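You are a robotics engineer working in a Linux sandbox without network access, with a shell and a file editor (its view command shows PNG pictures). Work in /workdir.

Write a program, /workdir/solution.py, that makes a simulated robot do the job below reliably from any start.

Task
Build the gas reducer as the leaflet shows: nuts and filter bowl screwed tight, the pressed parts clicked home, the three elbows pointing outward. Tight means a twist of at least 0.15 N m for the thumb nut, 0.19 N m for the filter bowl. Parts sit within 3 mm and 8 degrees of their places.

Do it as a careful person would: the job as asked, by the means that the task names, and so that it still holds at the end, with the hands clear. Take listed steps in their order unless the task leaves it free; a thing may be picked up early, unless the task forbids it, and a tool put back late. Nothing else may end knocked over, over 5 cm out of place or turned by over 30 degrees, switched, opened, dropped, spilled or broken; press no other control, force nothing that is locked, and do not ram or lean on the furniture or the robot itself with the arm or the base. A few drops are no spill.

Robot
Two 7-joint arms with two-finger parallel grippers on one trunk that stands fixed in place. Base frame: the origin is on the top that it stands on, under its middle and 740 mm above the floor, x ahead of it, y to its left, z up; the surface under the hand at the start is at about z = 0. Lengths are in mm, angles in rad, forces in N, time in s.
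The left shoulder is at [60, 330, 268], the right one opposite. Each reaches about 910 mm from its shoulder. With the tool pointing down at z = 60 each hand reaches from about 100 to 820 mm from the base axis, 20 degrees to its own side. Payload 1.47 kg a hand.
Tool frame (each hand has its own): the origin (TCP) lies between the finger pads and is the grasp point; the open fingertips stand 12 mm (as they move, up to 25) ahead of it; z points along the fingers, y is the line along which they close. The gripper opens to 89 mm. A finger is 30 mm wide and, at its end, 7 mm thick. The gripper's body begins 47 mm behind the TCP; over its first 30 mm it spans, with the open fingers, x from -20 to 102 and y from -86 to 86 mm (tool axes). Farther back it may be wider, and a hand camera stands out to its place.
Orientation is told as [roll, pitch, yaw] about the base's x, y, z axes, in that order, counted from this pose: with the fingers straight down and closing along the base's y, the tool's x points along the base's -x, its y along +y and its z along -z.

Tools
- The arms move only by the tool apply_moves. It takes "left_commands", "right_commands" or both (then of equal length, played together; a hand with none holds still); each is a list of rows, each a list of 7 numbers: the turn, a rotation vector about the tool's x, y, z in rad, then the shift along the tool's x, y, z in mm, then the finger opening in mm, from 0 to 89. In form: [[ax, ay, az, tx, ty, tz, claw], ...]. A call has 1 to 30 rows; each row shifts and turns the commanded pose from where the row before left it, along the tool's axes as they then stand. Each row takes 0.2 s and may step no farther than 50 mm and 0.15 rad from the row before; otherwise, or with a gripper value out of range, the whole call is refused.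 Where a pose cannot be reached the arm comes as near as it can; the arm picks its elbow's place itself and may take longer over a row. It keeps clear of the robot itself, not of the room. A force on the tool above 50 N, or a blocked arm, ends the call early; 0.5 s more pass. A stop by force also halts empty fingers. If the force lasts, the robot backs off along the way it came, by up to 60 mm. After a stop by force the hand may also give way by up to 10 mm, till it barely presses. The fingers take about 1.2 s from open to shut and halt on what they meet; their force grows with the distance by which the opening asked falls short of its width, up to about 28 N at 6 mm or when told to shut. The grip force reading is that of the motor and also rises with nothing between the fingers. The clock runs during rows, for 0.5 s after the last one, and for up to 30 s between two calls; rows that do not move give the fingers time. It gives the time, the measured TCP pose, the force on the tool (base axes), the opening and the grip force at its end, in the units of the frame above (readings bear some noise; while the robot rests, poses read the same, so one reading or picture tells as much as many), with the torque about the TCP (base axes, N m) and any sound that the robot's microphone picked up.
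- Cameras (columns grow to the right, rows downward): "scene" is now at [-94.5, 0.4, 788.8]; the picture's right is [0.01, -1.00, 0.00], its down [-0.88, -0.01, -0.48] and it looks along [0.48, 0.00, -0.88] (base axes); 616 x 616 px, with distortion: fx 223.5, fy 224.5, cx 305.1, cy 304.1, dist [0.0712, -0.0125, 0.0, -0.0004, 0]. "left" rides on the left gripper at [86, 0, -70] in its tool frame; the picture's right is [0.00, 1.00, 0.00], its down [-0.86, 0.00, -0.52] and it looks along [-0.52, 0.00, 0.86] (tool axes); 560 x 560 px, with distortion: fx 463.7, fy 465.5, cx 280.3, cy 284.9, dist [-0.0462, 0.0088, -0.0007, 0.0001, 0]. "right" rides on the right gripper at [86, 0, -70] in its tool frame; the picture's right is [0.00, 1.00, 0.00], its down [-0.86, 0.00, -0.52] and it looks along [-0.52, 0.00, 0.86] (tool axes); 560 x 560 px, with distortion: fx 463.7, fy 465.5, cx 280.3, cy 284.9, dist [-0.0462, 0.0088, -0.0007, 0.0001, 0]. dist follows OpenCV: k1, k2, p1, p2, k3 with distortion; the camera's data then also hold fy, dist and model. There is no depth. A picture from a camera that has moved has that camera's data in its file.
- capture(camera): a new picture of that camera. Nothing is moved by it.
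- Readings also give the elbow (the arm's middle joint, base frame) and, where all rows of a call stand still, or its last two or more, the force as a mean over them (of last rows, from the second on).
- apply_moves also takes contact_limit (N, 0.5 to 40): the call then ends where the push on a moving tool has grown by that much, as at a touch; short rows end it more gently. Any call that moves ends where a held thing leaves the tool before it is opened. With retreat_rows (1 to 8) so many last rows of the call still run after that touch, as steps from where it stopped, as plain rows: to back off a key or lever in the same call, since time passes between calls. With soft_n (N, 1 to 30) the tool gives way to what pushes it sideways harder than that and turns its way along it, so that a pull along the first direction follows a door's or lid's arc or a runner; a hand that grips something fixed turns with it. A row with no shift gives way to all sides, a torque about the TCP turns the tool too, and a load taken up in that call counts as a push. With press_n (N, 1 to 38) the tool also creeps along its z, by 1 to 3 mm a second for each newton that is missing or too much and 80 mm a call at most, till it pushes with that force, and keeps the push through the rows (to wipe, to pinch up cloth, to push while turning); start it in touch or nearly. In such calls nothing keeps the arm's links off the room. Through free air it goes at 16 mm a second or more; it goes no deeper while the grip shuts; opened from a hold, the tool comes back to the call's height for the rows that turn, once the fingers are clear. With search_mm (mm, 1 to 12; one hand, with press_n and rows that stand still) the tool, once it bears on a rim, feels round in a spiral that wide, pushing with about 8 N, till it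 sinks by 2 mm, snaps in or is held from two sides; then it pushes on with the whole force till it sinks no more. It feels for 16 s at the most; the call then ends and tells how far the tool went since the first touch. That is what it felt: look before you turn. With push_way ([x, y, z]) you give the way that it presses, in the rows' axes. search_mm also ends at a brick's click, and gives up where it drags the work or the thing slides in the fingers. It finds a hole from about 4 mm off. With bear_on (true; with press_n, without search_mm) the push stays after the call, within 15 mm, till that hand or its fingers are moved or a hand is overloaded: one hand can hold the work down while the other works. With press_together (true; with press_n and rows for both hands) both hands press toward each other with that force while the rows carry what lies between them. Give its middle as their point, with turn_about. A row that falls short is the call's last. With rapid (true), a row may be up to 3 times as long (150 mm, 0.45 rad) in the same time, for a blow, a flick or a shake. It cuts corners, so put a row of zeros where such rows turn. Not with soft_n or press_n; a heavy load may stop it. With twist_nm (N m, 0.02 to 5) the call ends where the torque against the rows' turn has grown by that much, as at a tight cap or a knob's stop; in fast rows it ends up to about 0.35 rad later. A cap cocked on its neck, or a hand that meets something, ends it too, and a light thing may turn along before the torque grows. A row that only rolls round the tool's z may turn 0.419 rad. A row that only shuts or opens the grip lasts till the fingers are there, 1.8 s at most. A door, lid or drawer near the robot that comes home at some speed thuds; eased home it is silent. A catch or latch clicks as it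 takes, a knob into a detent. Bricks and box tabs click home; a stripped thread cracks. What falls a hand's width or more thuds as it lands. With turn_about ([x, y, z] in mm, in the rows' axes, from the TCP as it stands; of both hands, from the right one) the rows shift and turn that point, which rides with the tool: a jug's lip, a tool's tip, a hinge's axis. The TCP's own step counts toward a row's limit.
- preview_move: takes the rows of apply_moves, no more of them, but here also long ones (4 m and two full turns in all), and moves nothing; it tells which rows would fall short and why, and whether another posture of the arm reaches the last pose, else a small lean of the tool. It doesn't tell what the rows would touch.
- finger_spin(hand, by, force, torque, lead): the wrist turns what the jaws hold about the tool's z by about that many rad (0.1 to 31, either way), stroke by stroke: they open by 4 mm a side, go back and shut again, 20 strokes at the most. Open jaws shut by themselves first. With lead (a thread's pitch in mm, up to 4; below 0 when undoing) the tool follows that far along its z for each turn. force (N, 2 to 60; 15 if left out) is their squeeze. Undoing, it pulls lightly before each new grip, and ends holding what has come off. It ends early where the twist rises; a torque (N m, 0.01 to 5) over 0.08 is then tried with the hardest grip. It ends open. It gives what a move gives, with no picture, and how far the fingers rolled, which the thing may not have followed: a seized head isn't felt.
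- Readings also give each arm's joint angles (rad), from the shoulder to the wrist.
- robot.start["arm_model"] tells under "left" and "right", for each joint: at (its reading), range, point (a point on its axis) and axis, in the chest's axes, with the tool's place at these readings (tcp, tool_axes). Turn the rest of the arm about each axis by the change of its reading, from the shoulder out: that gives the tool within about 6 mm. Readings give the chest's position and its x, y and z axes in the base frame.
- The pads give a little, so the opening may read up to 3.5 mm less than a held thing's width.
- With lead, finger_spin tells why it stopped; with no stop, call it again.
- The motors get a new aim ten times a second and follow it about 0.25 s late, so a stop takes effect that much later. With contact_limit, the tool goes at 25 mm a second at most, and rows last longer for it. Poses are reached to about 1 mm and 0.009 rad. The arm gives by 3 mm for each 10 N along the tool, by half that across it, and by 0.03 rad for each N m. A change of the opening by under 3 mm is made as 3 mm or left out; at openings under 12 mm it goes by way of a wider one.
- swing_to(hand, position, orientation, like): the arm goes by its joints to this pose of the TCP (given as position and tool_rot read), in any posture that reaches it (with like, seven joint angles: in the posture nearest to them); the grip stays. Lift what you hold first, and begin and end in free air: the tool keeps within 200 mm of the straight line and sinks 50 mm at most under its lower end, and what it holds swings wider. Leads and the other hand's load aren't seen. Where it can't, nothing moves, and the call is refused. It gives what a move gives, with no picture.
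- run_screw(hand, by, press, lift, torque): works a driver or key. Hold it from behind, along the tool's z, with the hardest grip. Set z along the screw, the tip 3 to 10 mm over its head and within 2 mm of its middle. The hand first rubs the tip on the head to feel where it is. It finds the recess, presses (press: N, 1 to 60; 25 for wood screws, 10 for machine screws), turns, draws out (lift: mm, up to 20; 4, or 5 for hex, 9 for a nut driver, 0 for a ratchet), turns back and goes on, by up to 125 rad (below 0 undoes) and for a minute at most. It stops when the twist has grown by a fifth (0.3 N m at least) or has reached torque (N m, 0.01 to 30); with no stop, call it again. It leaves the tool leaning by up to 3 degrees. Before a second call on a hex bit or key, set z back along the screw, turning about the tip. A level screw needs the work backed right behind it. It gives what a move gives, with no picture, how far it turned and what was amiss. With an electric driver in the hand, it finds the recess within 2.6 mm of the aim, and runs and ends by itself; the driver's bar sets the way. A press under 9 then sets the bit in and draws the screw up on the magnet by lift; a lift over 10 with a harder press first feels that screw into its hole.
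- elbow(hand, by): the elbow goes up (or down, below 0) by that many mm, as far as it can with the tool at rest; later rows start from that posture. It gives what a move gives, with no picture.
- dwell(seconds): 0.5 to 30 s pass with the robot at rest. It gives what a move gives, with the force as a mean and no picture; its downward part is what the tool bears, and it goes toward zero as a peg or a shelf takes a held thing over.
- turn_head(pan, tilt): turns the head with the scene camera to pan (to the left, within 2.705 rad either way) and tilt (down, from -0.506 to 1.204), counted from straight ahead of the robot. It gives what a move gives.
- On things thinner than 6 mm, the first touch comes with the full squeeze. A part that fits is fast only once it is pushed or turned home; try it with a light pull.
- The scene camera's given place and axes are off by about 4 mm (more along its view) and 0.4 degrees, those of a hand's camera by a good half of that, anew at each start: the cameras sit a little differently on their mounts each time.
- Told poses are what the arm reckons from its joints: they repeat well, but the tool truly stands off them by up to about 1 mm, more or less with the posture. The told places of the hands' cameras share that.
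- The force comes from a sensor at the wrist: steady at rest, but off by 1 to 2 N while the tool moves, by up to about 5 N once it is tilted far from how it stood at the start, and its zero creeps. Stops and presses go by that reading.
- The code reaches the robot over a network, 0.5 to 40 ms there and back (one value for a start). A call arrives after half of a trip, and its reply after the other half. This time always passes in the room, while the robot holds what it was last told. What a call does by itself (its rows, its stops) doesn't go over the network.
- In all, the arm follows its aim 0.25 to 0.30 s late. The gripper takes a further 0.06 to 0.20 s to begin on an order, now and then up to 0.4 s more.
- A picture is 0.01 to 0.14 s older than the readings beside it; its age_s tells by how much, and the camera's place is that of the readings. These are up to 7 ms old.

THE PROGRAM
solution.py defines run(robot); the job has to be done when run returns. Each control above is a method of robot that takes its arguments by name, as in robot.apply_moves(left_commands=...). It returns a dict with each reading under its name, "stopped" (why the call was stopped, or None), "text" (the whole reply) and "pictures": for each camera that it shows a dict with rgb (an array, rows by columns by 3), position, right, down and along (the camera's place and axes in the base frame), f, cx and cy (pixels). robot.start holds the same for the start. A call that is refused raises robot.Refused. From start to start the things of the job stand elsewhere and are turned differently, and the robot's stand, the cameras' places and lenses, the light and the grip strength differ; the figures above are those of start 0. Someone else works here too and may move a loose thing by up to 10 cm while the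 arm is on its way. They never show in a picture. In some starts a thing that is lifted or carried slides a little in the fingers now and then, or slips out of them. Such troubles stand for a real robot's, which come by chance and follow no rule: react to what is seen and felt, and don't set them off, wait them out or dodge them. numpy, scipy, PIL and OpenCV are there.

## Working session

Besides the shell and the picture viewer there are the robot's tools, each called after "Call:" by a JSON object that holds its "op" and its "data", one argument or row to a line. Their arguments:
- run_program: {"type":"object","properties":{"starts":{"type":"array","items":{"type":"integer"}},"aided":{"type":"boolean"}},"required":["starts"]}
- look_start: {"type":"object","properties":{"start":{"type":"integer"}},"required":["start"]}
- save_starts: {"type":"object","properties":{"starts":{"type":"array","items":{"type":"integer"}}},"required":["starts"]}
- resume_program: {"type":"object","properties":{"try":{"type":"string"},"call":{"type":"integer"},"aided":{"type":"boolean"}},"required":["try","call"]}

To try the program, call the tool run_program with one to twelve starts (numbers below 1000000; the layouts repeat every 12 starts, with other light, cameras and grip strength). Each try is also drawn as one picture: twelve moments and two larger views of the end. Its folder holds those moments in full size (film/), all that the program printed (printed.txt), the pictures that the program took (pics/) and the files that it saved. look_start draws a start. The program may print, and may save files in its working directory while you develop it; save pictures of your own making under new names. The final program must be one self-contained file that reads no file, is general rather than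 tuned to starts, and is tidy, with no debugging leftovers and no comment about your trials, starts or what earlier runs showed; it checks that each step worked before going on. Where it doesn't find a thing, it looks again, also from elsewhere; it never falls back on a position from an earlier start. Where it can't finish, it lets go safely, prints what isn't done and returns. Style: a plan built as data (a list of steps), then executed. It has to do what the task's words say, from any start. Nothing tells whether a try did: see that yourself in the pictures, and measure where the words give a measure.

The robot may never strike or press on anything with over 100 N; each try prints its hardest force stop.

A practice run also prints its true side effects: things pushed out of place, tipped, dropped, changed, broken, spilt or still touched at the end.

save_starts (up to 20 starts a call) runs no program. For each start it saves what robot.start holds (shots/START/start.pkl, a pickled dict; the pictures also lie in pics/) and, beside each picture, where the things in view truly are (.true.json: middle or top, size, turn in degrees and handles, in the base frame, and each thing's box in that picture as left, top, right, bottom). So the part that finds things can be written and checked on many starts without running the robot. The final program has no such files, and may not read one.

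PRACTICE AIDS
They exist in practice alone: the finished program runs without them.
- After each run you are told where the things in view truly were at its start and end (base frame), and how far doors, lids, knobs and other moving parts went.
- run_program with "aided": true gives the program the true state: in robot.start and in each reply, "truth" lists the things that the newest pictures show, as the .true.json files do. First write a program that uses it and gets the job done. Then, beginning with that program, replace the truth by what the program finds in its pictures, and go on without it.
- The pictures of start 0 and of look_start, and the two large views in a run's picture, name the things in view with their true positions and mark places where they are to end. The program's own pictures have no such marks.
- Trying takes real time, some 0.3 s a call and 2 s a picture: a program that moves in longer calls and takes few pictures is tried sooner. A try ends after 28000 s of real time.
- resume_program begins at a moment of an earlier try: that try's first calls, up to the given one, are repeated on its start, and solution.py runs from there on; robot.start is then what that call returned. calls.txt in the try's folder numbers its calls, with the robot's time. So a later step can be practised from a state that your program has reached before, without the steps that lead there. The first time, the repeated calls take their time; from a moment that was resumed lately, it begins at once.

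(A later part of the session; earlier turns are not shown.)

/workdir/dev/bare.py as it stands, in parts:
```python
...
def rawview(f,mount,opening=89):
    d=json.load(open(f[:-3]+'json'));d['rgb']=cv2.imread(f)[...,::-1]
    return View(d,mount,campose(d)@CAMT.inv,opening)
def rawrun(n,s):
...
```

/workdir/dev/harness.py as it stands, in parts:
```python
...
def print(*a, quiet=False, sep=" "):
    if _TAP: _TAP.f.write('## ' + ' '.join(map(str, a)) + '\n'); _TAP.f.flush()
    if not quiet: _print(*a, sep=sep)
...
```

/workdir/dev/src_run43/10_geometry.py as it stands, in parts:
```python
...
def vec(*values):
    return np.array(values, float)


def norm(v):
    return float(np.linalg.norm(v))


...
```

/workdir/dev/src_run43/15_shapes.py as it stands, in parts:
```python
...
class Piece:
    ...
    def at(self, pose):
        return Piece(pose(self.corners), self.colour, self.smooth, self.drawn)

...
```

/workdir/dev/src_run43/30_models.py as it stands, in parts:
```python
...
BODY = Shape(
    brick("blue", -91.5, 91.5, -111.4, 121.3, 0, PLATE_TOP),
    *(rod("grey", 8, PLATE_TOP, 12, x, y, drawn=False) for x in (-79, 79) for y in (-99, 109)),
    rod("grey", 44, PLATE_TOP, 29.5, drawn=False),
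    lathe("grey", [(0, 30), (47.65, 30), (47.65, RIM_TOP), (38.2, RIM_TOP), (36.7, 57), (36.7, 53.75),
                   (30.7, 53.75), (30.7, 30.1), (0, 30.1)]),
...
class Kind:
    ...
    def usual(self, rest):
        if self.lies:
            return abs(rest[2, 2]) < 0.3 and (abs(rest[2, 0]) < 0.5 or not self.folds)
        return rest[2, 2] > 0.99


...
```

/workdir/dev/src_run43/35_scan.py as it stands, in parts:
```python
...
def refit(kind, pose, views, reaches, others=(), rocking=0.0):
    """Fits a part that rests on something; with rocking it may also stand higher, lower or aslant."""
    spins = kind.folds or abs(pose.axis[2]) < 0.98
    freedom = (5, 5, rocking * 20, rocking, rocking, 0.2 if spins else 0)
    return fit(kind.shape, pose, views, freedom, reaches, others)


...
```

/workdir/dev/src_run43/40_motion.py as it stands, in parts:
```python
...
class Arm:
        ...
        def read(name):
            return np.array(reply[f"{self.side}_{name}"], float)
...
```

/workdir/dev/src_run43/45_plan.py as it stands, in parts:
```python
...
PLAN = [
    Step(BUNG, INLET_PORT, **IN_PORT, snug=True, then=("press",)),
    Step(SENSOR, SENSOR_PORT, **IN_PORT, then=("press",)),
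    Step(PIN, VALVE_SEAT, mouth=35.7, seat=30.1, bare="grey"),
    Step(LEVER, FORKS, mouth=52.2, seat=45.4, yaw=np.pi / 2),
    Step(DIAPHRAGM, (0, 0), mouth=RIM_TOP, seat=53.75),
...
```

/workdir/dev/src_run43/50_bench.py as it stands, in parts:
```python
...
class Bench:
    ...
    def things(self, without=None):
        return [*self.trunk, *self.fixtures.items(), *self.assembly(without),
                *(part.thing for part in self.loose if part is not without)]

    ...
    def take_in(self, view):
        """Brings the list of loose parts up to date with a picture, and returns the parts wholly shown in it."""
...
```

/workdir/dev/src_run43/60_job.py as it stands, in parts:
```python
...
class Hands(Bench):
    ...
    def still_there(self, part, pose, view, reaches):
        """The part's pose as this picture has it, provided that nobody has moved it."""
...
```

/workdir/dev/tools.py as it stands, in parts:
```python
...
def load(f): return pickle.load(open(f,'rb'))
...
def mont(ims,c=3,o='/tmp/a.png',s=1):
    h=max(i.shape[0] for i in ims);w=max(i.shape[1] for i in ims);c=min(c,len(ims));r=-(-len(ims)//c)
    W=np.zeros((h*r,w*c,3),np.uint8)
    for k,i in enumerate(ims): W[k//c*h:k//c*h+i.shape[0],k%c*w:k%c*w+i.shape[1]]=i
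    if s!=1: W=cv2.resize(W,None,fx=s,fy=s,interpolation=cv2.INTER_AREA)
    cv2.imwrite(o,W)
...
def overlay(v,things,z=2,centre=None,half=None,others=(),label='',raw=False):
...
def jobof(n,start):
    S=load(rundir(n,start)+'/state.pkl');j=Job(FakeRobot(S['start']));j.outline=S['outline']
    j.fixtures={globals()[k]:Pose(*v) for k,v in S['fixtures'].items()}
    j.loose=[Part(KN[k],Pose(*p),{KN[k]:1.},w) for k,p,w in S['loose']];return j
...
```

View /tmp/a.png

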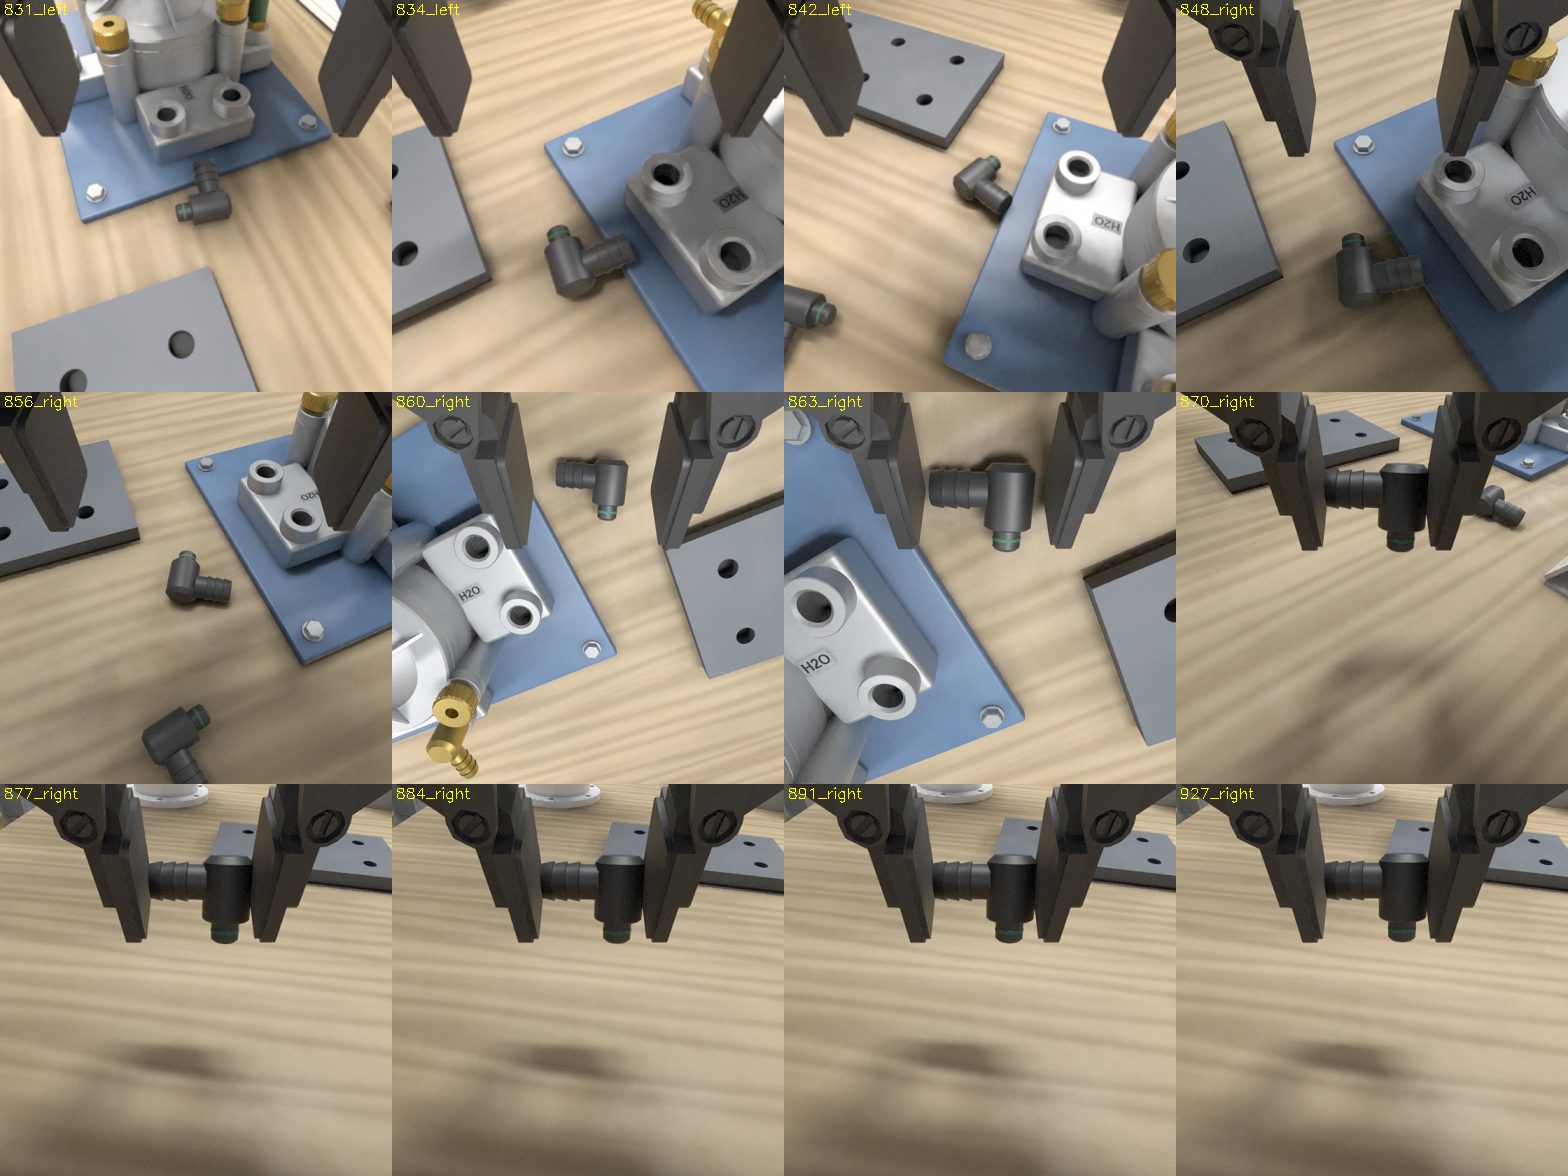

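```bash
cd /workdir; cat > /tmp/v2.py <<'EOF'
__name__='x'
exec(open('/workdir/dev/bare.py').read())
def dbg(*a): print('   ',*a)
F,mounts,body=rawrun(43,117)
j=jobof(37,93); j.fixtures[BODY]=body; j.loose=[]; j.links=lambda v:[]; j.built={s:s.at(s.seat) for s in PLAN[:-2]}
print(body.p,{k.radius:v.p for k,v in j.fixtures.items()})
pickle.dump((body.p,body.R,{h:(m.error.p,m.error.R) for h,m in mounts.items()}),open('/tmp/c117.pkl','wb'))
ims=[]
for n,o in (('831_left',89),('842_left',89),('856_right',40)):
    v=rawview(f'runs/043_start117/pics/{n}.png',mounts[n[4:]],o)
    ps=j.take_in(v)
    for p in ps: print(n,p.kind.name,p.middle,p.pose.R[2],p.whole)
    ims.append(overlay(v,[p.thing for p in ps],3,vec(327,-30,10),80,label=n))
p=min(ps,key=lambda p:norm(p.middle-vec(327,-30,10))); pose=p.pose; p.view=v
above=rawview('runs/043_start117/pics/860_right.png',mounts['right'],53); between=rawview('runs/043_start117/pics/863_right.png',mounts['right'],53)
others=j.things(without=p); kind=p.kind; rocking=.08
pose = j.still_there(p, p.pose, above, (12, 8, 5, 3, 2)); print(pose.R[2])
pose = refit(kind, pose, [above, p.view], (5, 3, 2), others, rocking).pose; print(pose.R[2])
pose = refit(kind, pose, [above], (3, 2), others).pose
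ims.append(overlay(above,[(kind.shape,pose)],3,p.middle,80)); ims.append(overlay(between,[(kind.shape,pose)],2,p.middle,120))
mont(ims,3)
for r in kind.rests: print(r[2],kind.usual(r))
EOF
python3 /tmp/v2.py
```

```text
[345.95  99.69   1.14] {152.75678381008157: array([345.95,  99.69,   1.14]), 103.97865165503926: array([ 256.41, -157.7 ,    0.  ]), 258.62327814796566: array([516.58,  78.36,   0.  ])}
    seen water elbow[325. -31.]0
831_left water elbow [324.76 -31.23  19.51] [0.99 0.13 0.  ] True
    seen water elbow[331. -26.]0 water elbow[445. -91.]0?
842_left water elbow [330.74 -26.13   8.24] [-0.08  1.    0.  ] True
842_left water elbow [445.09 -90.68  19.51] [0.99 0.13 0.  ] False
    seen water elbow[454. -87.]0? water elbow[371. -47.]-1
856_right water elbow [453.65 -86.76   8.24] [-0.08  1.    0.  ] False
856_right water elbow [371.07 -46.59  15.72] [-0.15  0.02 -0.99] True
    there [-0.54 -0.02  0.  ] 0.4 0.91
[-0.15  0.02 -0.99]
[-0.14  0.04 -0.99]
[-0.08  1.    0.  ] True
[-0.08 -1.    0.  ] True
[-0.15  0.02 -0.99] False
[0.99 0.13 0.  ] False
[ 0.7  -0.09 -0.71] False
[-1.  0.  0.] False
```

View /tmp/a.png

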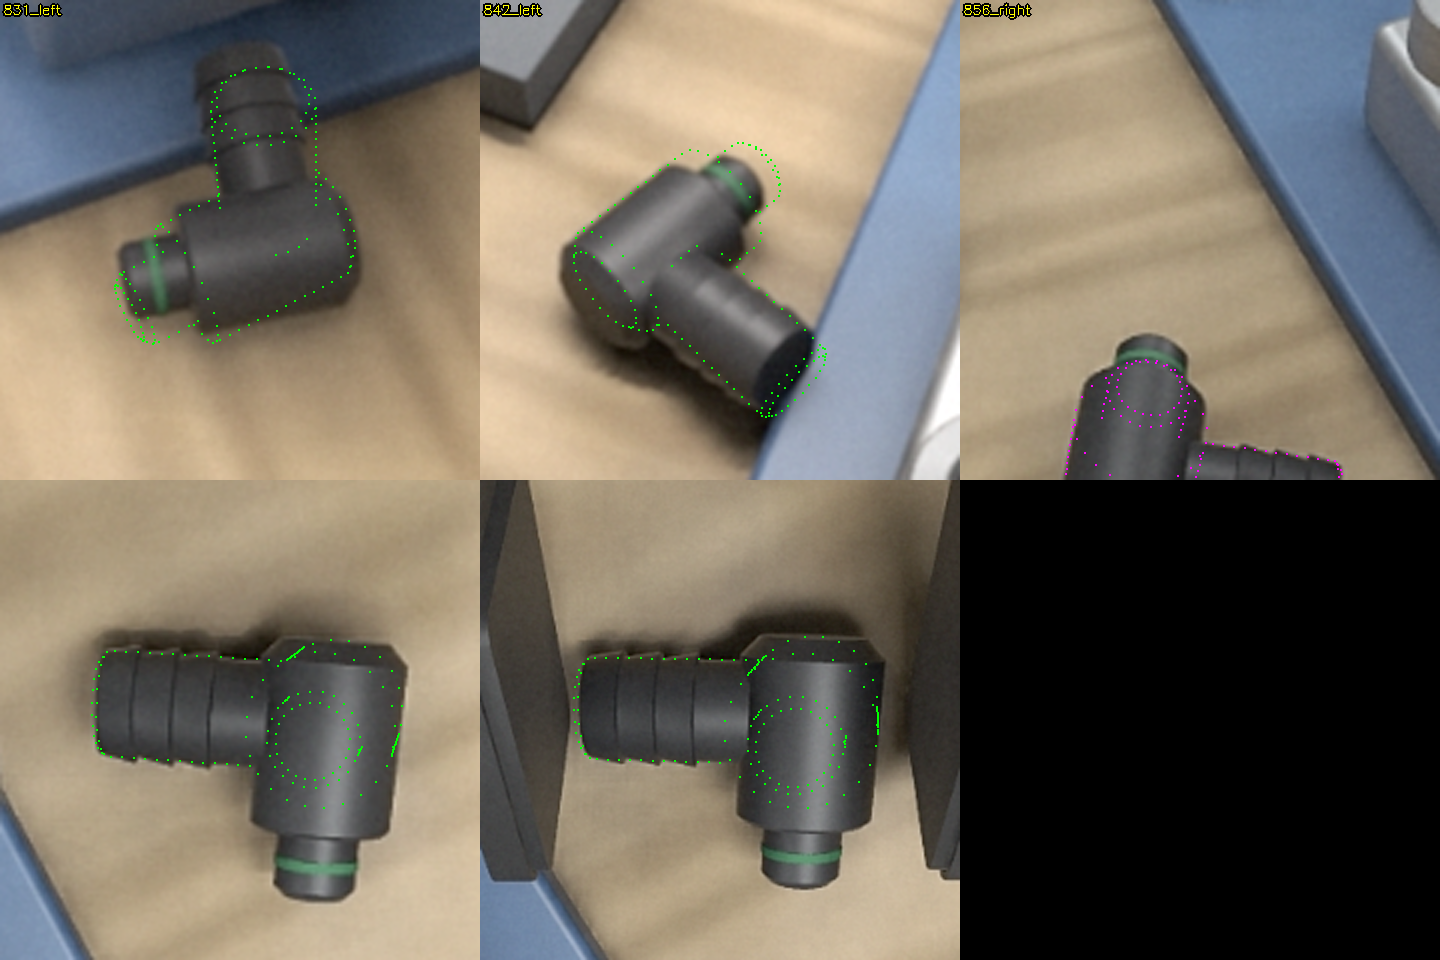

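```bash
cd /workdir; cat > dev/timing.py <<'EOF'
import sys,glob,os,json
d=glob.glob(f'/workdir/runs/{int(sys.argv[1]):03d}_start{sys.argv[2]}')[0]; lo,hi=int(sys.argv[3]),int(sys.argv[4])
F=sorted((f for f in glob.glob(d+'/pics/*.json') if not os.path.basename(f).startswith('000_')),key=lambda f:int(os.path.basename(f).split('_')[0]))
import numpy as np
t0=0;k=0;out=''
for l in open(d+'/calls.txt'):
    n,t,_,name=l.split()[:4]; n=int(n); t=float(t)
    if name=='capture':
        j=json.load(open(F[k])); a,dn,r=(np.array(j[x]) for x in('along','down','right')); z=.856*a-.517*dn; x=-.517*a-.856*dn; p=np.array(j['position'])-86*x+70*z
        s=f"\n{n} #{k} {os.path.basename(F[k])[:-5]} {p.round().astype(int).tolist()} {z[:2].round(1).tolist()}: "; k+=1
    else: s='' if name=='preview_move' else f"{'' if name=='apply_moves' else name[:2]}{t-t0:.1f} "
    if lo<=n<=hi: out+=s
    t0=t
print(out)
EOF
python3 dev/timing.py 43 118 700 910; grep -n "passed its limit" runs/0*/log.txt | cut -c1-420 | head -12
```

```text
4.0 fi12.2 2.0 
703 #140 765_left [345, 38, 132] [-0.0, 0.0]: 3.8 4.1 
708 #141 770_right [405, -234, 116] [-0.0, 0.0]: 3.0 6.6 1.8 
715 #142 777_left [383, -223, 87] [-0.0, 0.0]: 1.0 3.3 
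718 #143 780_left [382, -223, 26] [-0.0, 0.0]: 2.8 1.4 4.0 
723 #144 785_left [473, 240, 92] [-0.0, 0.0]: 1.3 3.0 1.7 1.3 2.8 1.4 
731 #145 793_left [495, 222, 113] [-0.0, 0.0]: 4.3 
735 #146 797_left [471, 225, 90] [0.5, 0.6]: 1.2 3.3 
738 #147 800_left [472, 224, 28] [0.5, 0.6]: 2.7 1.4 6.5 1.0 
744 #148 806_left [257, -65, 114] [0.2, 0.6]: 1.0 1.3 6.1 2.9 1.3 1.6 2.8 
752 #149 815_left [258, -64, 117] [0.2, 0.5]: 3.6 
755 #150 818_left [275, -50, 117] [-0.0, 0.0]: 2.1 0.7 2.2 1.8 2.3 1.6 2.7 
763 #151 826_left [273, -50, 124] [-0.0, -0.0]: 4.7 
766 #152 829_left [272, -50, 134] [0.0, 0.0]: 2.2 1.6 1.8 2.2 2.2 2.1 2.2 2.1 1.4 1.4 1.3 1.4 1.6 1.9 
781 #153 844_left [272, -51, 115] [0.0, -0.0]: 6.6 2.5 
786 #154 849_right [239, -435, 104] [-0.2, 0.2]: 2.8 
790 #155 853_right [218, -399, 93] [-0.4, -0.0]: 1.2 3.2 
793 #156 856_right [217, -399, 33] [-0.4, -0.1]: 2.6 1.4 6.5 2.8 
799 #157 862_right [158, 156, 96] [0.3, 0.3]: 1.7 3.0 2.0 1.3 2.8 4.0 
807 #158 871_right [174, 156, 115] [-0.2, 0.2]: 2.4 
811 #159 875_right [179, 157, 87] [-0.6, 0.5]: 1.2 3.2 
814 #160 878_right [180, 157, 28] [-0.6, 0.5]: 2.9 1.4 6.6 0.7 
820 #161 884_right [384, -140, 100] [-0.6, -0.0]: 1.0 1.3 2.1 17.5 1.4 1.4 1.3 1.4 1.3 2.8 
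831 #162 895_right [386, -141, 120] [-0.6, -0.0]: 3.5 
834 #163 898_right [367, -132, 118] [-0.0, 0.0]: 2.1 0.8 2.1 1.6 2.3 1.4 2.8 
842 #164 906_right [367, -132, 124] [-0.0, -0.0]: 4.2 
845 #165 909_right [365, -131, 135] [0.0, -0.0]: 2.4 1.6 2.2 2.2 2.2 1.3 1.4 1.3 1.4 1.6 1.9 
857 #166 921_right [365, -130, 117] [-0.0, 0.0]: 3.2 
860 #167 924_right [373, -543, 116] [0.0, -0.0]: 2.8 
864 #168 928_right [341, -537, 89] [0.7, -0.0]: 1.2 3.2 
867 #169 932_right [340, -537, 29] [0.7, -0.0]: 2.8 1.5 6.0 
872 #170 937_right [325, -153, 95] [-0.4, 0.6]: 1.0 1.4 1.9 3.8 1.3 1.6 2.8 
880 #171 945_right [324, -153, 118] [-0.4, 0.6]: 3.7 
883 #172 948_right [321, -131, 118] [-0.0, 0.0]: 1.8 0.8 2.2 1.7 3.8 1.6 2.7 
891 #173 956_right [323, -133, 125] [-0.0, 0.0]: 1.8 
894 #174 959_right [324, -131, 136] [0.0, 0.0]: 2.1 1.6 1.9 2.2 2.1 2.2 2.1 1.4 1.4 1.3 1.6 2.0 
907 #175 972_right [324, -131, 115] [-0.0, -0.0]: 4.9 
runs/009_start0/log.txt:181:140 t293.9 apply_moves {'left':(6,[0.0,0.0,0.0,0.0,0.0,0.0],7.6),'press_n':38} -> [417.3,-20.0,66.2] [-0.004,-0.002,-3.14] [0.6,0.5,0.6] [-0.02,0.07,0.02] 9.1 2.1 q[1.4,0.4,-0.6,2.1,0.4,0.7,0.5] stops so far: 1, the hardest at 52 N | stopped in row 5 (left hand): the force on the tool passed its limit at 52 N (the readings are from after the stop); the commanded pose is now the measured on
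runs/013_start4/log.txt:1127:739 t1918.2 apply_moves {'right':(6,[0.0,0.0,0.0,0.0,0.0,0.0],0.0),'press_n':28} -> [367.3,121.7,89.9] [0.007,-0.005,-1.566] [-0.4,0.2,0.1] [-0.02,0.02,0.04] 0.0 22.5 q[0.3,0.6,0.7,1.9,-0.5,0.9,-0.3] heard: snap | stops so far: 1, the hardest at 50 N | stopped in row 3 (right hand): the force on the tool passed its limit at 50 N (the readings are from after the stop); the commanded pose i
runs/021_start7/log.txt:138:97 t187.9 apply_moves {'left':(8,[0.0,0.0,0.0,0.0,0.0,0.0],0.0),'press_n':34,'push_way':[-0.18120030231071182,-0.2383412073548328,0.9541278317495763]} -> [417.6,119.6,80.4] [0.002,0.003,-2.745] [-0.5,-0.1,0.0] [0.02,-0.05,0.0] 0.0 21.1 q[-0.7,0.2,1.2,2.4,-0.3,0.7,1.1] heard: snap | stops so far: 1, the hardest at 50 N | stopped in row 3 (left hand): the force on the tool passed its limit a
runs/023_start35/log.txt:139:103 t196.7 apply_moves {'right':(8,[0.0,0.0,0.0,0.0,0.0,0.0],0.0),'press_n':25,'push_way':[0.7742465060281067,0.2651788675408838,0.5746499074332154]} -> [423.9,99.2,61.7] [-0.024,-0.789,1.935] [0.9,-0.1,0.6] [0.01,0.13,0.07] 18.1 28.0 q[0.6,0.5,0.1,2.0,1.2,0.7,0.9] stops so far: 1, the hardest at 50 N | stopped in row 6 (right hand): the force on the tool passed its limit at 50 N (the rea
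runs/031_start4/log.txt:303:206 t375.2 apply_moves {'left':(3,[0.0,0.0,0.0,0.0,0.0,0.0],3.6999999999999993)} -> [440.2,532.7,36.7] [-0.001,0.003,2.094] [-0.6,-0.3,1.6] [0.03,-0.02,0.02] 3.5 0.1 q[-0.1,0.2,-0.4,2.4,0.2,0.5,-1.7] stops so far: 1, the hardest at 50 N | stopped in row 3 (left hand): the force on the tool passed its limit at 50 N (the readings are from after the stop); the commanded pose is now the measur
runs/031_start6/log.txt:795:548 t1130.8 apply_moves {'right':(4,[0.0,-0.0,0.0,-1.12,-0.25,62.34],0.0),'contact_limit':4} -> [460.9,-185.9,28.1] [-0.005,-0.005,2.749] [0.0,-0.2,0.4] [0.04,-0.01,-0.01] 0.0 0.1 q[-0.4,0.3,0.7,2.4,-0.4,0.5,1.0] stops so far: 1, the hardest at 50 N | stopped in row 4 (right hand): the force on the tool passed its limit at 50 N (the readings are from after the stop); the commanded pose is 
runs/035_start75/log.txt:317:253 t3199.2 apply_moves {'left':(4,[-0.0,0.01,-0.0,-0.1,-0.19,-64.75],29.5)} -> [342.8,190.1,102.2] [0.005,-0.009,2.36] [0.8,-0.2,0.0] [0.19,0.16,-0.09] 38.0 26.3 q[-0.3,-0.4,0.8,2.7,0.5,0.8,-0.7] stops so far: 1, the hardest at 52 N | stopped in row 4 (left hand): the force on the tool passed its limit at 52 N (the readings are from after the stop); the commanded pose is now the measured
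runs/035_start75/log.txt:318:## filter bowl: the left arm was stopped: stopped in row 4 (left hand): the force on the tool passed its limit at 52 N (the readings are from after the stop); the commanded pose is now the measured one
runs/035_start75/log.txt:365:289 t3269.9 apply_moves {'left':(4,[-0.0,0.0,0.0,0.27,-0.19,-64.12],29.5)} -> [345.4,187.3,88.4] [-0.005,-0.004,-2.098] [2.1,-1.0,-0.8] [0.12,0.09,-0.07] 37.2 27.9 q[-0.8,-0.7,1.3,2.7,0.9,1.0,0.8] stops so far: 2, the hardest at 60 N | stopped in row 3 (left hand): the force on the tool passed its limit at 60 N (the readings are from after the stop); the commanded pose is now the measured
runs/035_start75/log.txt:366:## filter bowl: the left arm was stopped: stopped in row 3 (left hand): the force on the tool passed its limit at 60 N (the readings are from after the stop); the commanded pose is now the measured one
runs/035_start75/log.txt:368:290 t3271.2 apply_moves {'left':(6,[0.0,0.0,0.0,-0.2,-0.25,-50.0],29.5)} -> [344.5,186.1,100.9] [-0.009,-0.007,-2.107] [2.4,-1.4,-0.3] [0.09,0.27,-0.03] 37.6 28.3 q[-0.7,-0.8,1.2,2.7,0.9,1.0,0.8] stops so far: 3, the hardest at 68 N | stopped in row 4 (left hand): the force on the tool passed its limit at 68 N (the readings are from after the stop); the commanded pose is now the measured 
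runs/035_start75/log.txt:371:293 t3273.0 apply_moves {'left':(17,[-0.0,0.01,1.59,16.48,301.33,-15.08],29.5)} -> [347.1,180.1,105.3] [-0.107,-0.018,-2.292] [4.0,-5.5,7.3] [0.08,0.04,-0.15] 29.6 1.8 q[-0.8,-0.7,1.3,2.6,0.7,1.1,0.7] stops so far: 4, the hardest at 68 N | stopped in row 5 (left hand): the force on the tool passed its limit at 62 N (the readings are from after the stop); the commanded pose is now the meas
```

```bash
cd /workdir; n=$(grep -n "passed its limit" runs/037_start94/log.txt | head -1 | cut -d: -f1); sed -n "$((n-16)),$((n+22))p" runs/037_start94/log.txt | sed 's/; the commanded pose is now the measured one//; s/(the readings are from after the stop)//' | sed -E 's/([0-9]\.[0-9]{3})[0-9]+/\1/g' | cut -c1-440; grep -c "passed its limit" runs/0[234]*/log.txt | grep -v ":0"
```

```text
## there [ 0.58 -0.1   0.  ] 0.73 0.87
## between [ 390.72 -220.92    7.14] up [-0.15  0.99  0.  ] off [-0.38 -0.4  -0.22]
681 t1859.2 apply_moves {'right':(3,[0.0,0.0,0.0,0.0,0.0,0.0],31.299)} -> [392.6,-238.8,26.0] [0.002,1.078,-1.401] [-0.1,-0.5,0.4] [0.05,0.04,0.02] 39.6 21.0 q[-0.0,0.5,-0.2,2.4,1.1,1.3,-2.9] 
## width 0.3
682 t1860.6 apply_moves {'right':(4,[-0.0,0.0,0.0,57.59,0.59,-30.4],31.299)} -> [393.4,-238.2,90.8] [-0.007,1.086,-1.412] [0.0,-0.2,-0.5] [0.01,0.0,-0.01] 39.6 21.4 q[-0.0,0.3,-0.3,2.4,1.0,1.4,-2.7] 
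683 tNone preview_move {'right':(17,[-0.23,-0.02,3.29,50.07,-58.25,183.49],31.299)} ->  every row is in reach
684 t1867.3 apply_moves {'right':(30,[-0.23,-0.02,3.3,1.26,-55.03,95.66],31.299)} -> [264.4,-69.1,168.4] [0.003,-0.492,1.579] [-0.1,0.2,-0.5] [-0.02,0.0,-0.01] 39.6 21.7 q[0.1,-0.7,0.6,2.8,1.1,0.9,1.5] 
685 t1868.9 apply_moves {'right':(5,[0.0,0.0,0.0,23.51,0.0,44.13],31.299)} -> [263.9,-68.9,118.8] [0.0,-0.491,1.578] [0.2,-0.3,-0.5] [0.04,0.05,0.01] 39.6 21.2 q[0.1,-0.6,0.7,2.9,1.2,0.7,1.4] 
686 tNone capture {'camera':'right'} -> #136 
## hold [ 0.78  0.24 -0.22] [ 0.03 -0.01 -0.04] 0.65
## hold [ 0.74  0.42 -0.37] [ 0.26 -1.4  -3.76] 0.7
## body [343.88 -51.23  -0.27] -0.005 0.76 1733
687 t1869.8 apply_moves {'right':(1,[0.01,0.0,0.01,1.74,2.12,2.29],31.299)} -> [262.1,-68.7,115.9] [-0.002,-0.49,1.569] [0.1,-0.1,-0.7] [0.03,0.03,0.0] 39.6 20.4 q[0.1,-0.6,0.7,2.9,1.2,0.7,1.4] 
688 t1871.2 apply_moves {'right':(4,[0.0,0.0,0.0,5.17,0.01,9.71],31.299)} -> [261.8,-68.5,104.9] [-0.002,-0.49,1.569] [-0.1,-0.2,-0.9] [0.06,0.01,-0.01] 39.6 21.5 q[0.1,-0.5,0.7,2.9,1.3,0.7,1.4] 
689 t1877.7 apply_moves {'right':(30,[-0.0,0.0,0.0,17.52,0.05,31.25],31.299),'contact_limit':3} -> [261.9,-70.1,73.6] [-0.002,-0.492,1.569] [0.5,0.9,-0.2] [0.1,0.05,0.03] 39.6 21.7 q[0.1,-0.3,0.8,2.9,1.4,0.5,1.2] stopped in row 30 (right hand): the force on the tool changed by as much as was asked; the commanded pose now lies on the row's line, as far along as the tool got
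## touch True [ 0.13 -0.62  5.86]
690 t1880.6 apply_moves {'right':(4,[0.0,0.0,0.0,0.0,0.0,0.0],31.299),'press_n':6,'search_mm':4,'push_way':[0.472,0.001,0.881]} -> [261.4,-70.0,69.5] [-0.017,-0.485,1.567] [-0.1,1.1,-0.2] [-0.11,-0.43,-0.23] 39.6 26.5 q[0.1,-0.3,0.8,2.9,1.5,0.5,1.2] the right tool went since the first touch: [-1.0, -0.6, -2.8] | stops so far: 1, the hardest at 110 N | stopped in row 4 (right hand): the force on the tool passed its limit at 110 N 
## search [ 0.25 -0.86  1.77] ): the force on the tool passed its limit at 110 N (the readin
691 t1881.2 apply_moves {'right':(4,[0.0,0.0,0.0,0.0,0.0,0.0],31.299),'press_n':6,'search_mm':4,'push_way':[0.466,0.015,0.884]} -> [261.9,-69.1,68.3] [-0.01,-0.487,1.558] [2.0,7.7,-4.9] [0.43,0.31,0.18] 39.6 27.2 q[0.1,-0.3,0.8,2.9,1.5,0.5,1.2] stops so far: 2, the hardest at 110 N | stopped in row 1 (right hand): the force on the tool passed its limit at 107 N 
## search [0.64 0.05 0.54] ): the force on the tool passed its limit at 107 N (the readin
692 t1881.8 apply_moves {'right':(4,[0.0,0.0,0.0,-0.73,-0.38,2.02],31.299)} -> [261.4,-69.1,69.2] [-0.021,-0.485,1.571] [-0.7,0.9,1.6] [-0.31,-0.12,-0.1] 39.6 26.4 q[0.1,-0.3,0.8,2.9,1.5,0.5,1.2] stops so far: 3, the hardest at 111 N | stopped in row 1 (right hand): the force on the tool passed its limit at 111 N 
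693 t1882.3 apply_moves {'right':(4,[0.0,0.0,0.0,-0.61,0.11,-0.7],31.299)} -> [261.9,-69.0,67.7] [-0.007,-0.487,1.559] [0.9,5.4,-3.9] [0.14,0.23,0.12] 39.6 26.8 q[0.1,-0.3,0.8,2.9,1.5,0.5,1.2] stops so far: 4, the hardest at 111 N | stopped in row 1 (right hand): the force on the tool passed its limit at 99 N 
694 t1883.0 apply_moves {'right':(4,[0.0,0.0,0.0,-0.49,-0.18,1.48],31.299)} -> [261.8,-68.9,67.5] [-0.009,-0.487,1.564] [0.1,0.7,0.6] [0.04,0.02,0.01] 39.6 26.5 q[0.1,-0.3,0.8,2.9,1.5,0.5,1.2] stops so far: 5, the hardest at 111 N | stopped in row 1 (right hand): the force on the tool passed its limit at 98 N 
695 t1883.5 apply_moves {'right':(4,[0.0,0.0,0.0,-0.41,-0.04,-0.39],31.299)} -> [262.0,-69.0,67.5] [-0.009,-0.485,1.562] [-0.3,2.3,-0.6] [0.13,0.04,0.04] 39.6 26.7 q[0.1,-0.3,0.8,2.9,1.5,0.5,1.2] stops so far: 6, the hardest at 111 N | stopped in row 1 (right hand): the force on the tool passed its limit at 92 N 
696 t1884.1 apply_moves {'right':(4,[0.0,0.0,0.0,-0.49,0.05,0.14],31.299)} -> [261.5,-68.9,69.1] [-0.018,-0.485,1.565] [-1.7,-0.2,2.2] [-0.17,-0.16,-0.08] 39.6 26.8 q[0.1,-0.3,0.8,2.9,1.5,0.5,1.2] stops so far: 7, the hardest at 111 N | stopped in row 1 (right hand): the force on the tool passed its limit at 82 N 
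697 t1884.7 apply_moves {'right':(4,[0.0,0.0,0.0,-0.52,0.3,-0.99],31.299)} -> [261.7,-68.9,67.5] [-0.007,-0.485,1.56] [-7.7,-3.3,10.3] [-0.01,-0.37,-0.27] 39.6 25.9 q[0.1,-0.3,0.8,2.9,1.5,0.5,1.2] stops so far: 8, the hardest at 111 N | stopped in row 1 (right hand): the force on the tool passed its limit at 91 N 
## relaxed [ 0.28  0.22 -0.32] [-7.6 -3.1 11.2]
698 t1885.6 apply_moves {'right':(3,[0.0,0.0,0.0,0.0,0.0,0.0],42.800)} -> [261.6,-69.2,67.9] [-0.016,-0.48,1.559] [-0.1,-0.9,1.9] [0.03,-0.01,-0.02] 39.6 3.1 q[0.1,-0.3,0.8,2.9,1.5,0.5,1.2] stops so far: 9, the hardest at 111 N | stopped in row 1 (right hand): the force on the tool passed its limit at 74 N 
699 t1888.3 apply_moves {'right':(9,[0.0,0.0,0.0,-24.01,-0.74,-46.12],62.800)} -> [262.1,-68.9,119.4] [-0.007,-0.482,1.561] [0.0,-0.1,0.0] [0.04,0.01,-0.01] 62.4 0.0 q[0.2,-0.6,0.7,2.9,1.2,0.7,1.4] stops so far: 9, the hardest at 111 N
700 tNone capture {'camera':'right'} -> #137 
## body [343.99 -51.26  -0.86] -0.005 0.76 1498
## measure 1 [ 0.14 -0.    2.04] [-0.08 -0.17] yaw -3.7 0.77 559
701 tNone preview_move {'right':(21,[-0.31,0.32,-1.58,-5.6,-17.06,51.95],62.800)} ->  every row is in reach
702 t1892.6 apply_moves {'right':(15,[-0.31,0.32,-1.51,-5.6,-17.06,6.95],62.800)} -> [272.6,-50.7,117.0] [-0.007,-0.003,3.07] [-0.1,-0.3,-0.1] [0.06,0.0,0.0] 62.4 0.2 q[0.1,-0.3,0.9,2.6,0.4,0.8,0.7] stops so far: 9, the hardest at 111 N
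703 tNone capture {'camera':'right'} -> #138 
## body [344.2  -51.    -0.09] -0.005 0.9 1611
704 t1894.5 apply_moves {'right':(3,[0.0,0.0,0.0,0.0,0.0,0.0],25.2)} -> [272.6,-50.7,116.9] [-0.007,-0.003,3.068] [-0.1,-0.1,0.0] [0.02,0.0,0.0] 25.7 0.0 q[0.1,-0.3,0.9,2.6,0.4,0.8,0.7] stops so far: 9, the hardest at 111 N
705 t1895.2 apply_moves {'right':(1,[-0.01,0.0,-0.0,-0.07,0.01,14.15],25.2)} -> [271.7,-51.1,102.8] [0.002,0.003,3.069] [0.0,0.0,-0.3] [0.01,0.02,0.01] 25.7 0.1 q[0.1,-0.3,0.9,2.6,0.3,0.7,0.7] stops so far: 9, the hardest at 111 N
706 t1897.3 apply_moves {'right':(3,[0.0,0.0,0.0,0.0,0.0,30.0],25.2),'contact_limit':5} -> [271.9,-50.9,72.8] [0.002,0.003,3.07] [-0.1,-0.1,0.0] [0.03,0.01,0.0] 25.7 0.0 q[-0.0,-0.2,1.0,2.7,0.2,0.6,0.8] stops so far: 9, the hardest at 111 N
runs/021_start7/log.txt:1
runs/023_start35/log.txt:1
runs/031_start4/log.txt:1
runs/031_start6/log.txt:1
runs/035_start75/log.txt:9
runs/037_start94/log.txt:11
runs/038_start94/log.txt:2
```

```bash
cd /workdir; python3 dev/timing.py 43 113 60 800 | awk 'NF>10' | cut -c1-170; cat dev/searches.py | head -30
```

```text
63 #15 079_right [363, -106, 92] [0.0, -0.0]: 0.8 3.0 1.7 1.6 2.7 1.4 
80 #18 099_left [358, -102, 29] [0.8, -0.0]: 2.3 1.4 6.5 1.5 
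86 #19 106_left [422, 100, 92] [-0.1, 0.6]: 0.9 1.3 1.9 2.1 2.1 2.2 2.1 1.3 1.4 1.3 1.3 1.4 1.3 1.4 2.7 
112 #23 135_left [122, -86, 26] [-0.0, -0.0]: 2.4 1.3 2.7 
117 #24 141_left [164, -94, 92] [0.0, -0.0]: 0.8 3.0 1.8 1.5 2.8 1.2 5.7 5.7 
128 #25 153_right [164, -85, 115] [-0.0, -0.0]: 4.6 7.3 2.4 
138 #27 164_left [166, -86, 28] [-0.0, -0.8]: 2.3 1.4 4.8 
143 #28 170_left [428, 64, 111] [-0.3, 0.5]: 0.9 1.3 6.0 1.6 2.7 
152 #30 179_left [417, 83, 136] [-0.0, 0.0]: 2.0 1.5 1.9 2.2 2.1 2.1 1.4 1.3 1.3 1.6 1.9 
164 #31 193_left [417, 83, 117] [-0.0, 0.0]: 3.7 sw2.3 2.1 
177 #34 207_left [385, 521, 32] [-0.0, 0.0]: 2.4 1.3 4.1 
182 #35 212_left [343, 111, 102] [0.0, 0.0]: 0.9 1.3 5.7 1.3 2.7 
202 #39 234_left [145, 143, 30] [-0.1, 0.4]: 2.1 1.3 6.6 1.1 
208 #40 240_left [345, 113, 105] [-0.0, -0.4]: 1.0 1.3 3.2 6.4 1.3 3.0 
225 #44 259_left [227, 334, 36] [-0.4, 0.2]: 2.1 1.4 3.5 
230 #45 264_left [348, 98, 112] [-0.4, 0.2]: 1.0 1.4 1.8 9.1 1.6 2.7 
247 #49 282_left [230, 491, 39] [-0.1, -0.3]: 2.1 1.4 3.8 
252 #50 288_left [348, 103, 133] [-0.3, -0.2]: 0.9 1.3 2.4 18.3 1.3 2.8 
269 #54 306_left [139, 498, 34] [-0.4, -0.1]: 2.0 1.3 4.3 
274 #55 311_left [348, 100, 137] [-0.4, -0.1]: 0.9 1.4 2.5 1.5 2.7 
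290 #59 328_left [357, 421, 45] [0.0, -0.0]: 2.2 1.3 3.4 
295 #60 333_left [345, 100, 156] [0.0, 0.0]: 1.0 1.3 5.9 13.2 1.6 2.7 
312 #64 352_left [184, 72, 29] [-0.0, -0.0]: 2.0 1.3 3.1 
317 #65 357_left [383, 139, 119] [0.0, 0.0]: 0.9 1.3 1.7 12.8 1.6 2.7 
327 #67 367_left [384, 138, 146] [-0.0, -0.0]: 1.7 0.7 2.2 fi60.9 3.3 fi61.7 3.3 fi25.4 2.2 fi11.8 1.9 
349 #71 393_left [434, -72, 29] [-0.0, -0.0]: 2.0 1.3 2.1 
354 #72 398_left [307, 61, 117] [-0.0, 0.0]: 1.0 1.3 1.7 16.9 1.3 1.4 1.3 1.4 1.3 2.7 
368 #74 413_left [307, 61, 146] [0.0, 0.0]: 1.8 0.7 2.2 fi62.3 3.3 fi60.0 1.3 fi33.2 3.0 fi12.0 1.9 
380 #75 428_left [307, 61, 145] [-0.0, -0.0]: 4.0 sw2.5 3.5 
393 #78 441_right [513, -203, 30] [-0.0, -0.0]: 2.1 1.3 3.9 
398 #79 446_right [306, 137, 121] [-0.0, 0.0]: 1.0 1.4 1.4 9.9 1.5 1.4 
406 #80 454_right [307, 137, 119] [-0.0, -0.0]: 1.0 1.3 1.3 7.2 1.6 2.7 
416 #82 465_right [307, 137, 148] [-0.0, 0.0]: 1.8 0.7 2.1 fi62.3 2.9 fi59.0 1.2 fi33.4 2.6 fi12.2 2.0 
438 #86 490_right [355, -295, 30] [-0.0, -0.0]: 2.1 2.1 3.2 
443 #87 495_right [383, 62, 120] [-0.0, 0.0]: 1.0 1.3 1.3 4.9 1.6 2.7 
453 #89 505_right [383, 61, 148] [-0.0, 0.0]: 1.7 0.7 2.2 fi61.9 4.3 fi63.0 4.3 fi25.1 2.6 fi13.0 1.9 
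465 #90 519_right [383, 62, 147] [0.0, -0.0]: 4.5 sw2.3 6.0 
480 #93 534_left [146, -164, 27] [0.0, 0.0]: 2.1 1.4 3.4 
485 #94 539_left [345, 100, 155] [0.0, -0.0]: 0.9 1.4 2.8 1.5 2.8 
494 #96 548_left [346, 100, 187] [-0.0, 0.0]: 2.1 1.6 1.9 2.1 2.1 2.2 2.1 1.4 1.3 1.3 1.6 1.9 
517 #100 572_left [413, 290, 34] [-0.0, -0.0]: 2.7 1.3 1.9 
522 #101 577_left [345, 188, 127] [-0.0, -0.0]: 1.0 1.3 1.8 4.7 1.5 2.7 
539 #105 594_left [293, 280, 30] [-0.2, 0.2]: 2.4 1.4 1.9 
544 #106 599_left [345, 189, 122] [-0.2, 0.2]: 0.8 1.4 1.8 3.1 1.5 2.7 
561 #110 616_left [459, 428, 32] [0.8, -0.2]: 2.8 1.4 5.6 
566 #111 621_left [357, 186, 135] [-0.6, 0.1]: 0.9 1.3 6.6 1.7 1.3 1.3 1.4 1.3 1.3 1.4 1.3 2.7 
582 #113 638_left [345, 188, 131] [-0.0, 0.0]: 1.6 0.8 2.1 fi65.6 5.4 fi12.5 1.1 fi12.6 1.9 
603 #117 660_left [371, -185, 28] [-0.3, -0.8]: 2.7 1.3 4.6 
608 #118 665_left [258, 85, 116] [0.2, 0.5]: 0.9 1.4 6.1 3.7 1.3 2.8 
618 #120 675_left [274, 100, 116] [-0.0, 0.0]: 1.8 0.8 2.1 1.8 2.3 1.3 2.8 
629 #122 687_left [272, 99, 135] [-0.0, 0.0]: 2.1 1.5 1.9 2.1 2.1 2.2 1.3 1.3 1.6 1.9 
640 #123 698_left [272, 99, 114] [-0.0, 0.0]: 5.9 sw2.4 3.3 
653 #126 711_right [443, -197, 29] [-0.0, -0.0]: 2.7 1.3 5.3 
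658 #127 716_right [436, -274, 94] [-0.0, 0.0]: 1.3 2.9 1.6 1.5 2.8 1.5 
673 #130 731_right [434, -293, 25] [0.6, 0.7]: 2.7 1.4 6.5 0.8 
679 #131 738_right [383, 8, 97] [-0.5, 0.0]: 0.8 1.3 2.0 2.3 1.4 2.7 
689 #133 748_right [367, 18, 118] [-0.0, -0.0]: 2.1 0.7 2.1 1.8 2.3 1.5 2.8 
700 #135 759_right [366, 20, 137] [-0.0, -0.0]: 2.1 1.5 2.3 2.2 2.1 2.1 2.2 1.3 1.3 1.4 1.5 1.9 
723 #139 782_right [128, -31, 28] [-0.0, -0.0]: 2.8 1.5 3.5 
728 #140 787_right [470, -274, 93] [-0.0, 0.0]: 1.2 2.9 1.8 1.8 2.7 1.3 
743 #143 803_right [469, -294, 27] [0.5, 0.6]: 3.5 1.3 6.6 0.7 
749 #144 809_right [341, 8, 99] [-0.6, -0.0]: 0.9 1.3 2.0 4.1 1.3 2.7 
759 #146 819_right [324, 18, 119] [-0.0, -0.0]: 2.1 0.7 2.2 1.5 2.3 1.6 2.7 
770 #148 830_right [321, 20, 138] [-0.0, -0.0]: 2.1 1.5 2.3 2.1 2.1 2.2 2.1 1.3 1.4 1.3 1.5 2.0 
import re,glob,sys,collections
rows=[]
for f in sorted(glob.glob('/workdir/runs/0*/log.txt')):
    n=int(f.split('/')[3][:3])
    if n<int(sys.argv[1]): continue
    L=open(f).read().split('\n'); part=None
    for i,l in enumerate(L):
        if l.startswith('## ====='): part=l[9:]
        if l.startswith('## touch'):
            p=L[i-1]; m=re.search(r'-> (\S+) (\S+) (\S+) (\S+) (\S+) (\S+) (\S+)',p)
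            if not m: continue
            rot=eval(m.group(2)); s=[]; j=i+1
            while j<len(L) and not L[j].startswith(('## relaxed','## =====')) and j<i+25:
                if L[j].startswith('## search'):
                    mm=re.search(r'^\d+ t(\S+).*-> (\S+) (\S+) (\S+) (\S+) (\S+) (\S+) (\S+)',L[j-1])
                    s.append(L[j][10:60]+' F'+mm.group(4)+' M'+mm.group(5)+' g'+mm.group(7))
                j+=1
            rows.append((part,f.split('/')[3],round((rot[0]**2+rot[1]**2)**.5,2),m.group(5),m.group(6),l[9:],s,L[j][3:] if j<len(L) else ''))
c=collections.Counter((r[0],bool(r[6])) for r in rows)
for k in sorted(c): print(k,c[k])
if len(sys.argv)>2:
    for r in rows:
        if re.search(sys.argv[2],r[0] or '') and (r[6] or len(sys.argv)>3): print(*r[:6],*r[6],r[7])
```

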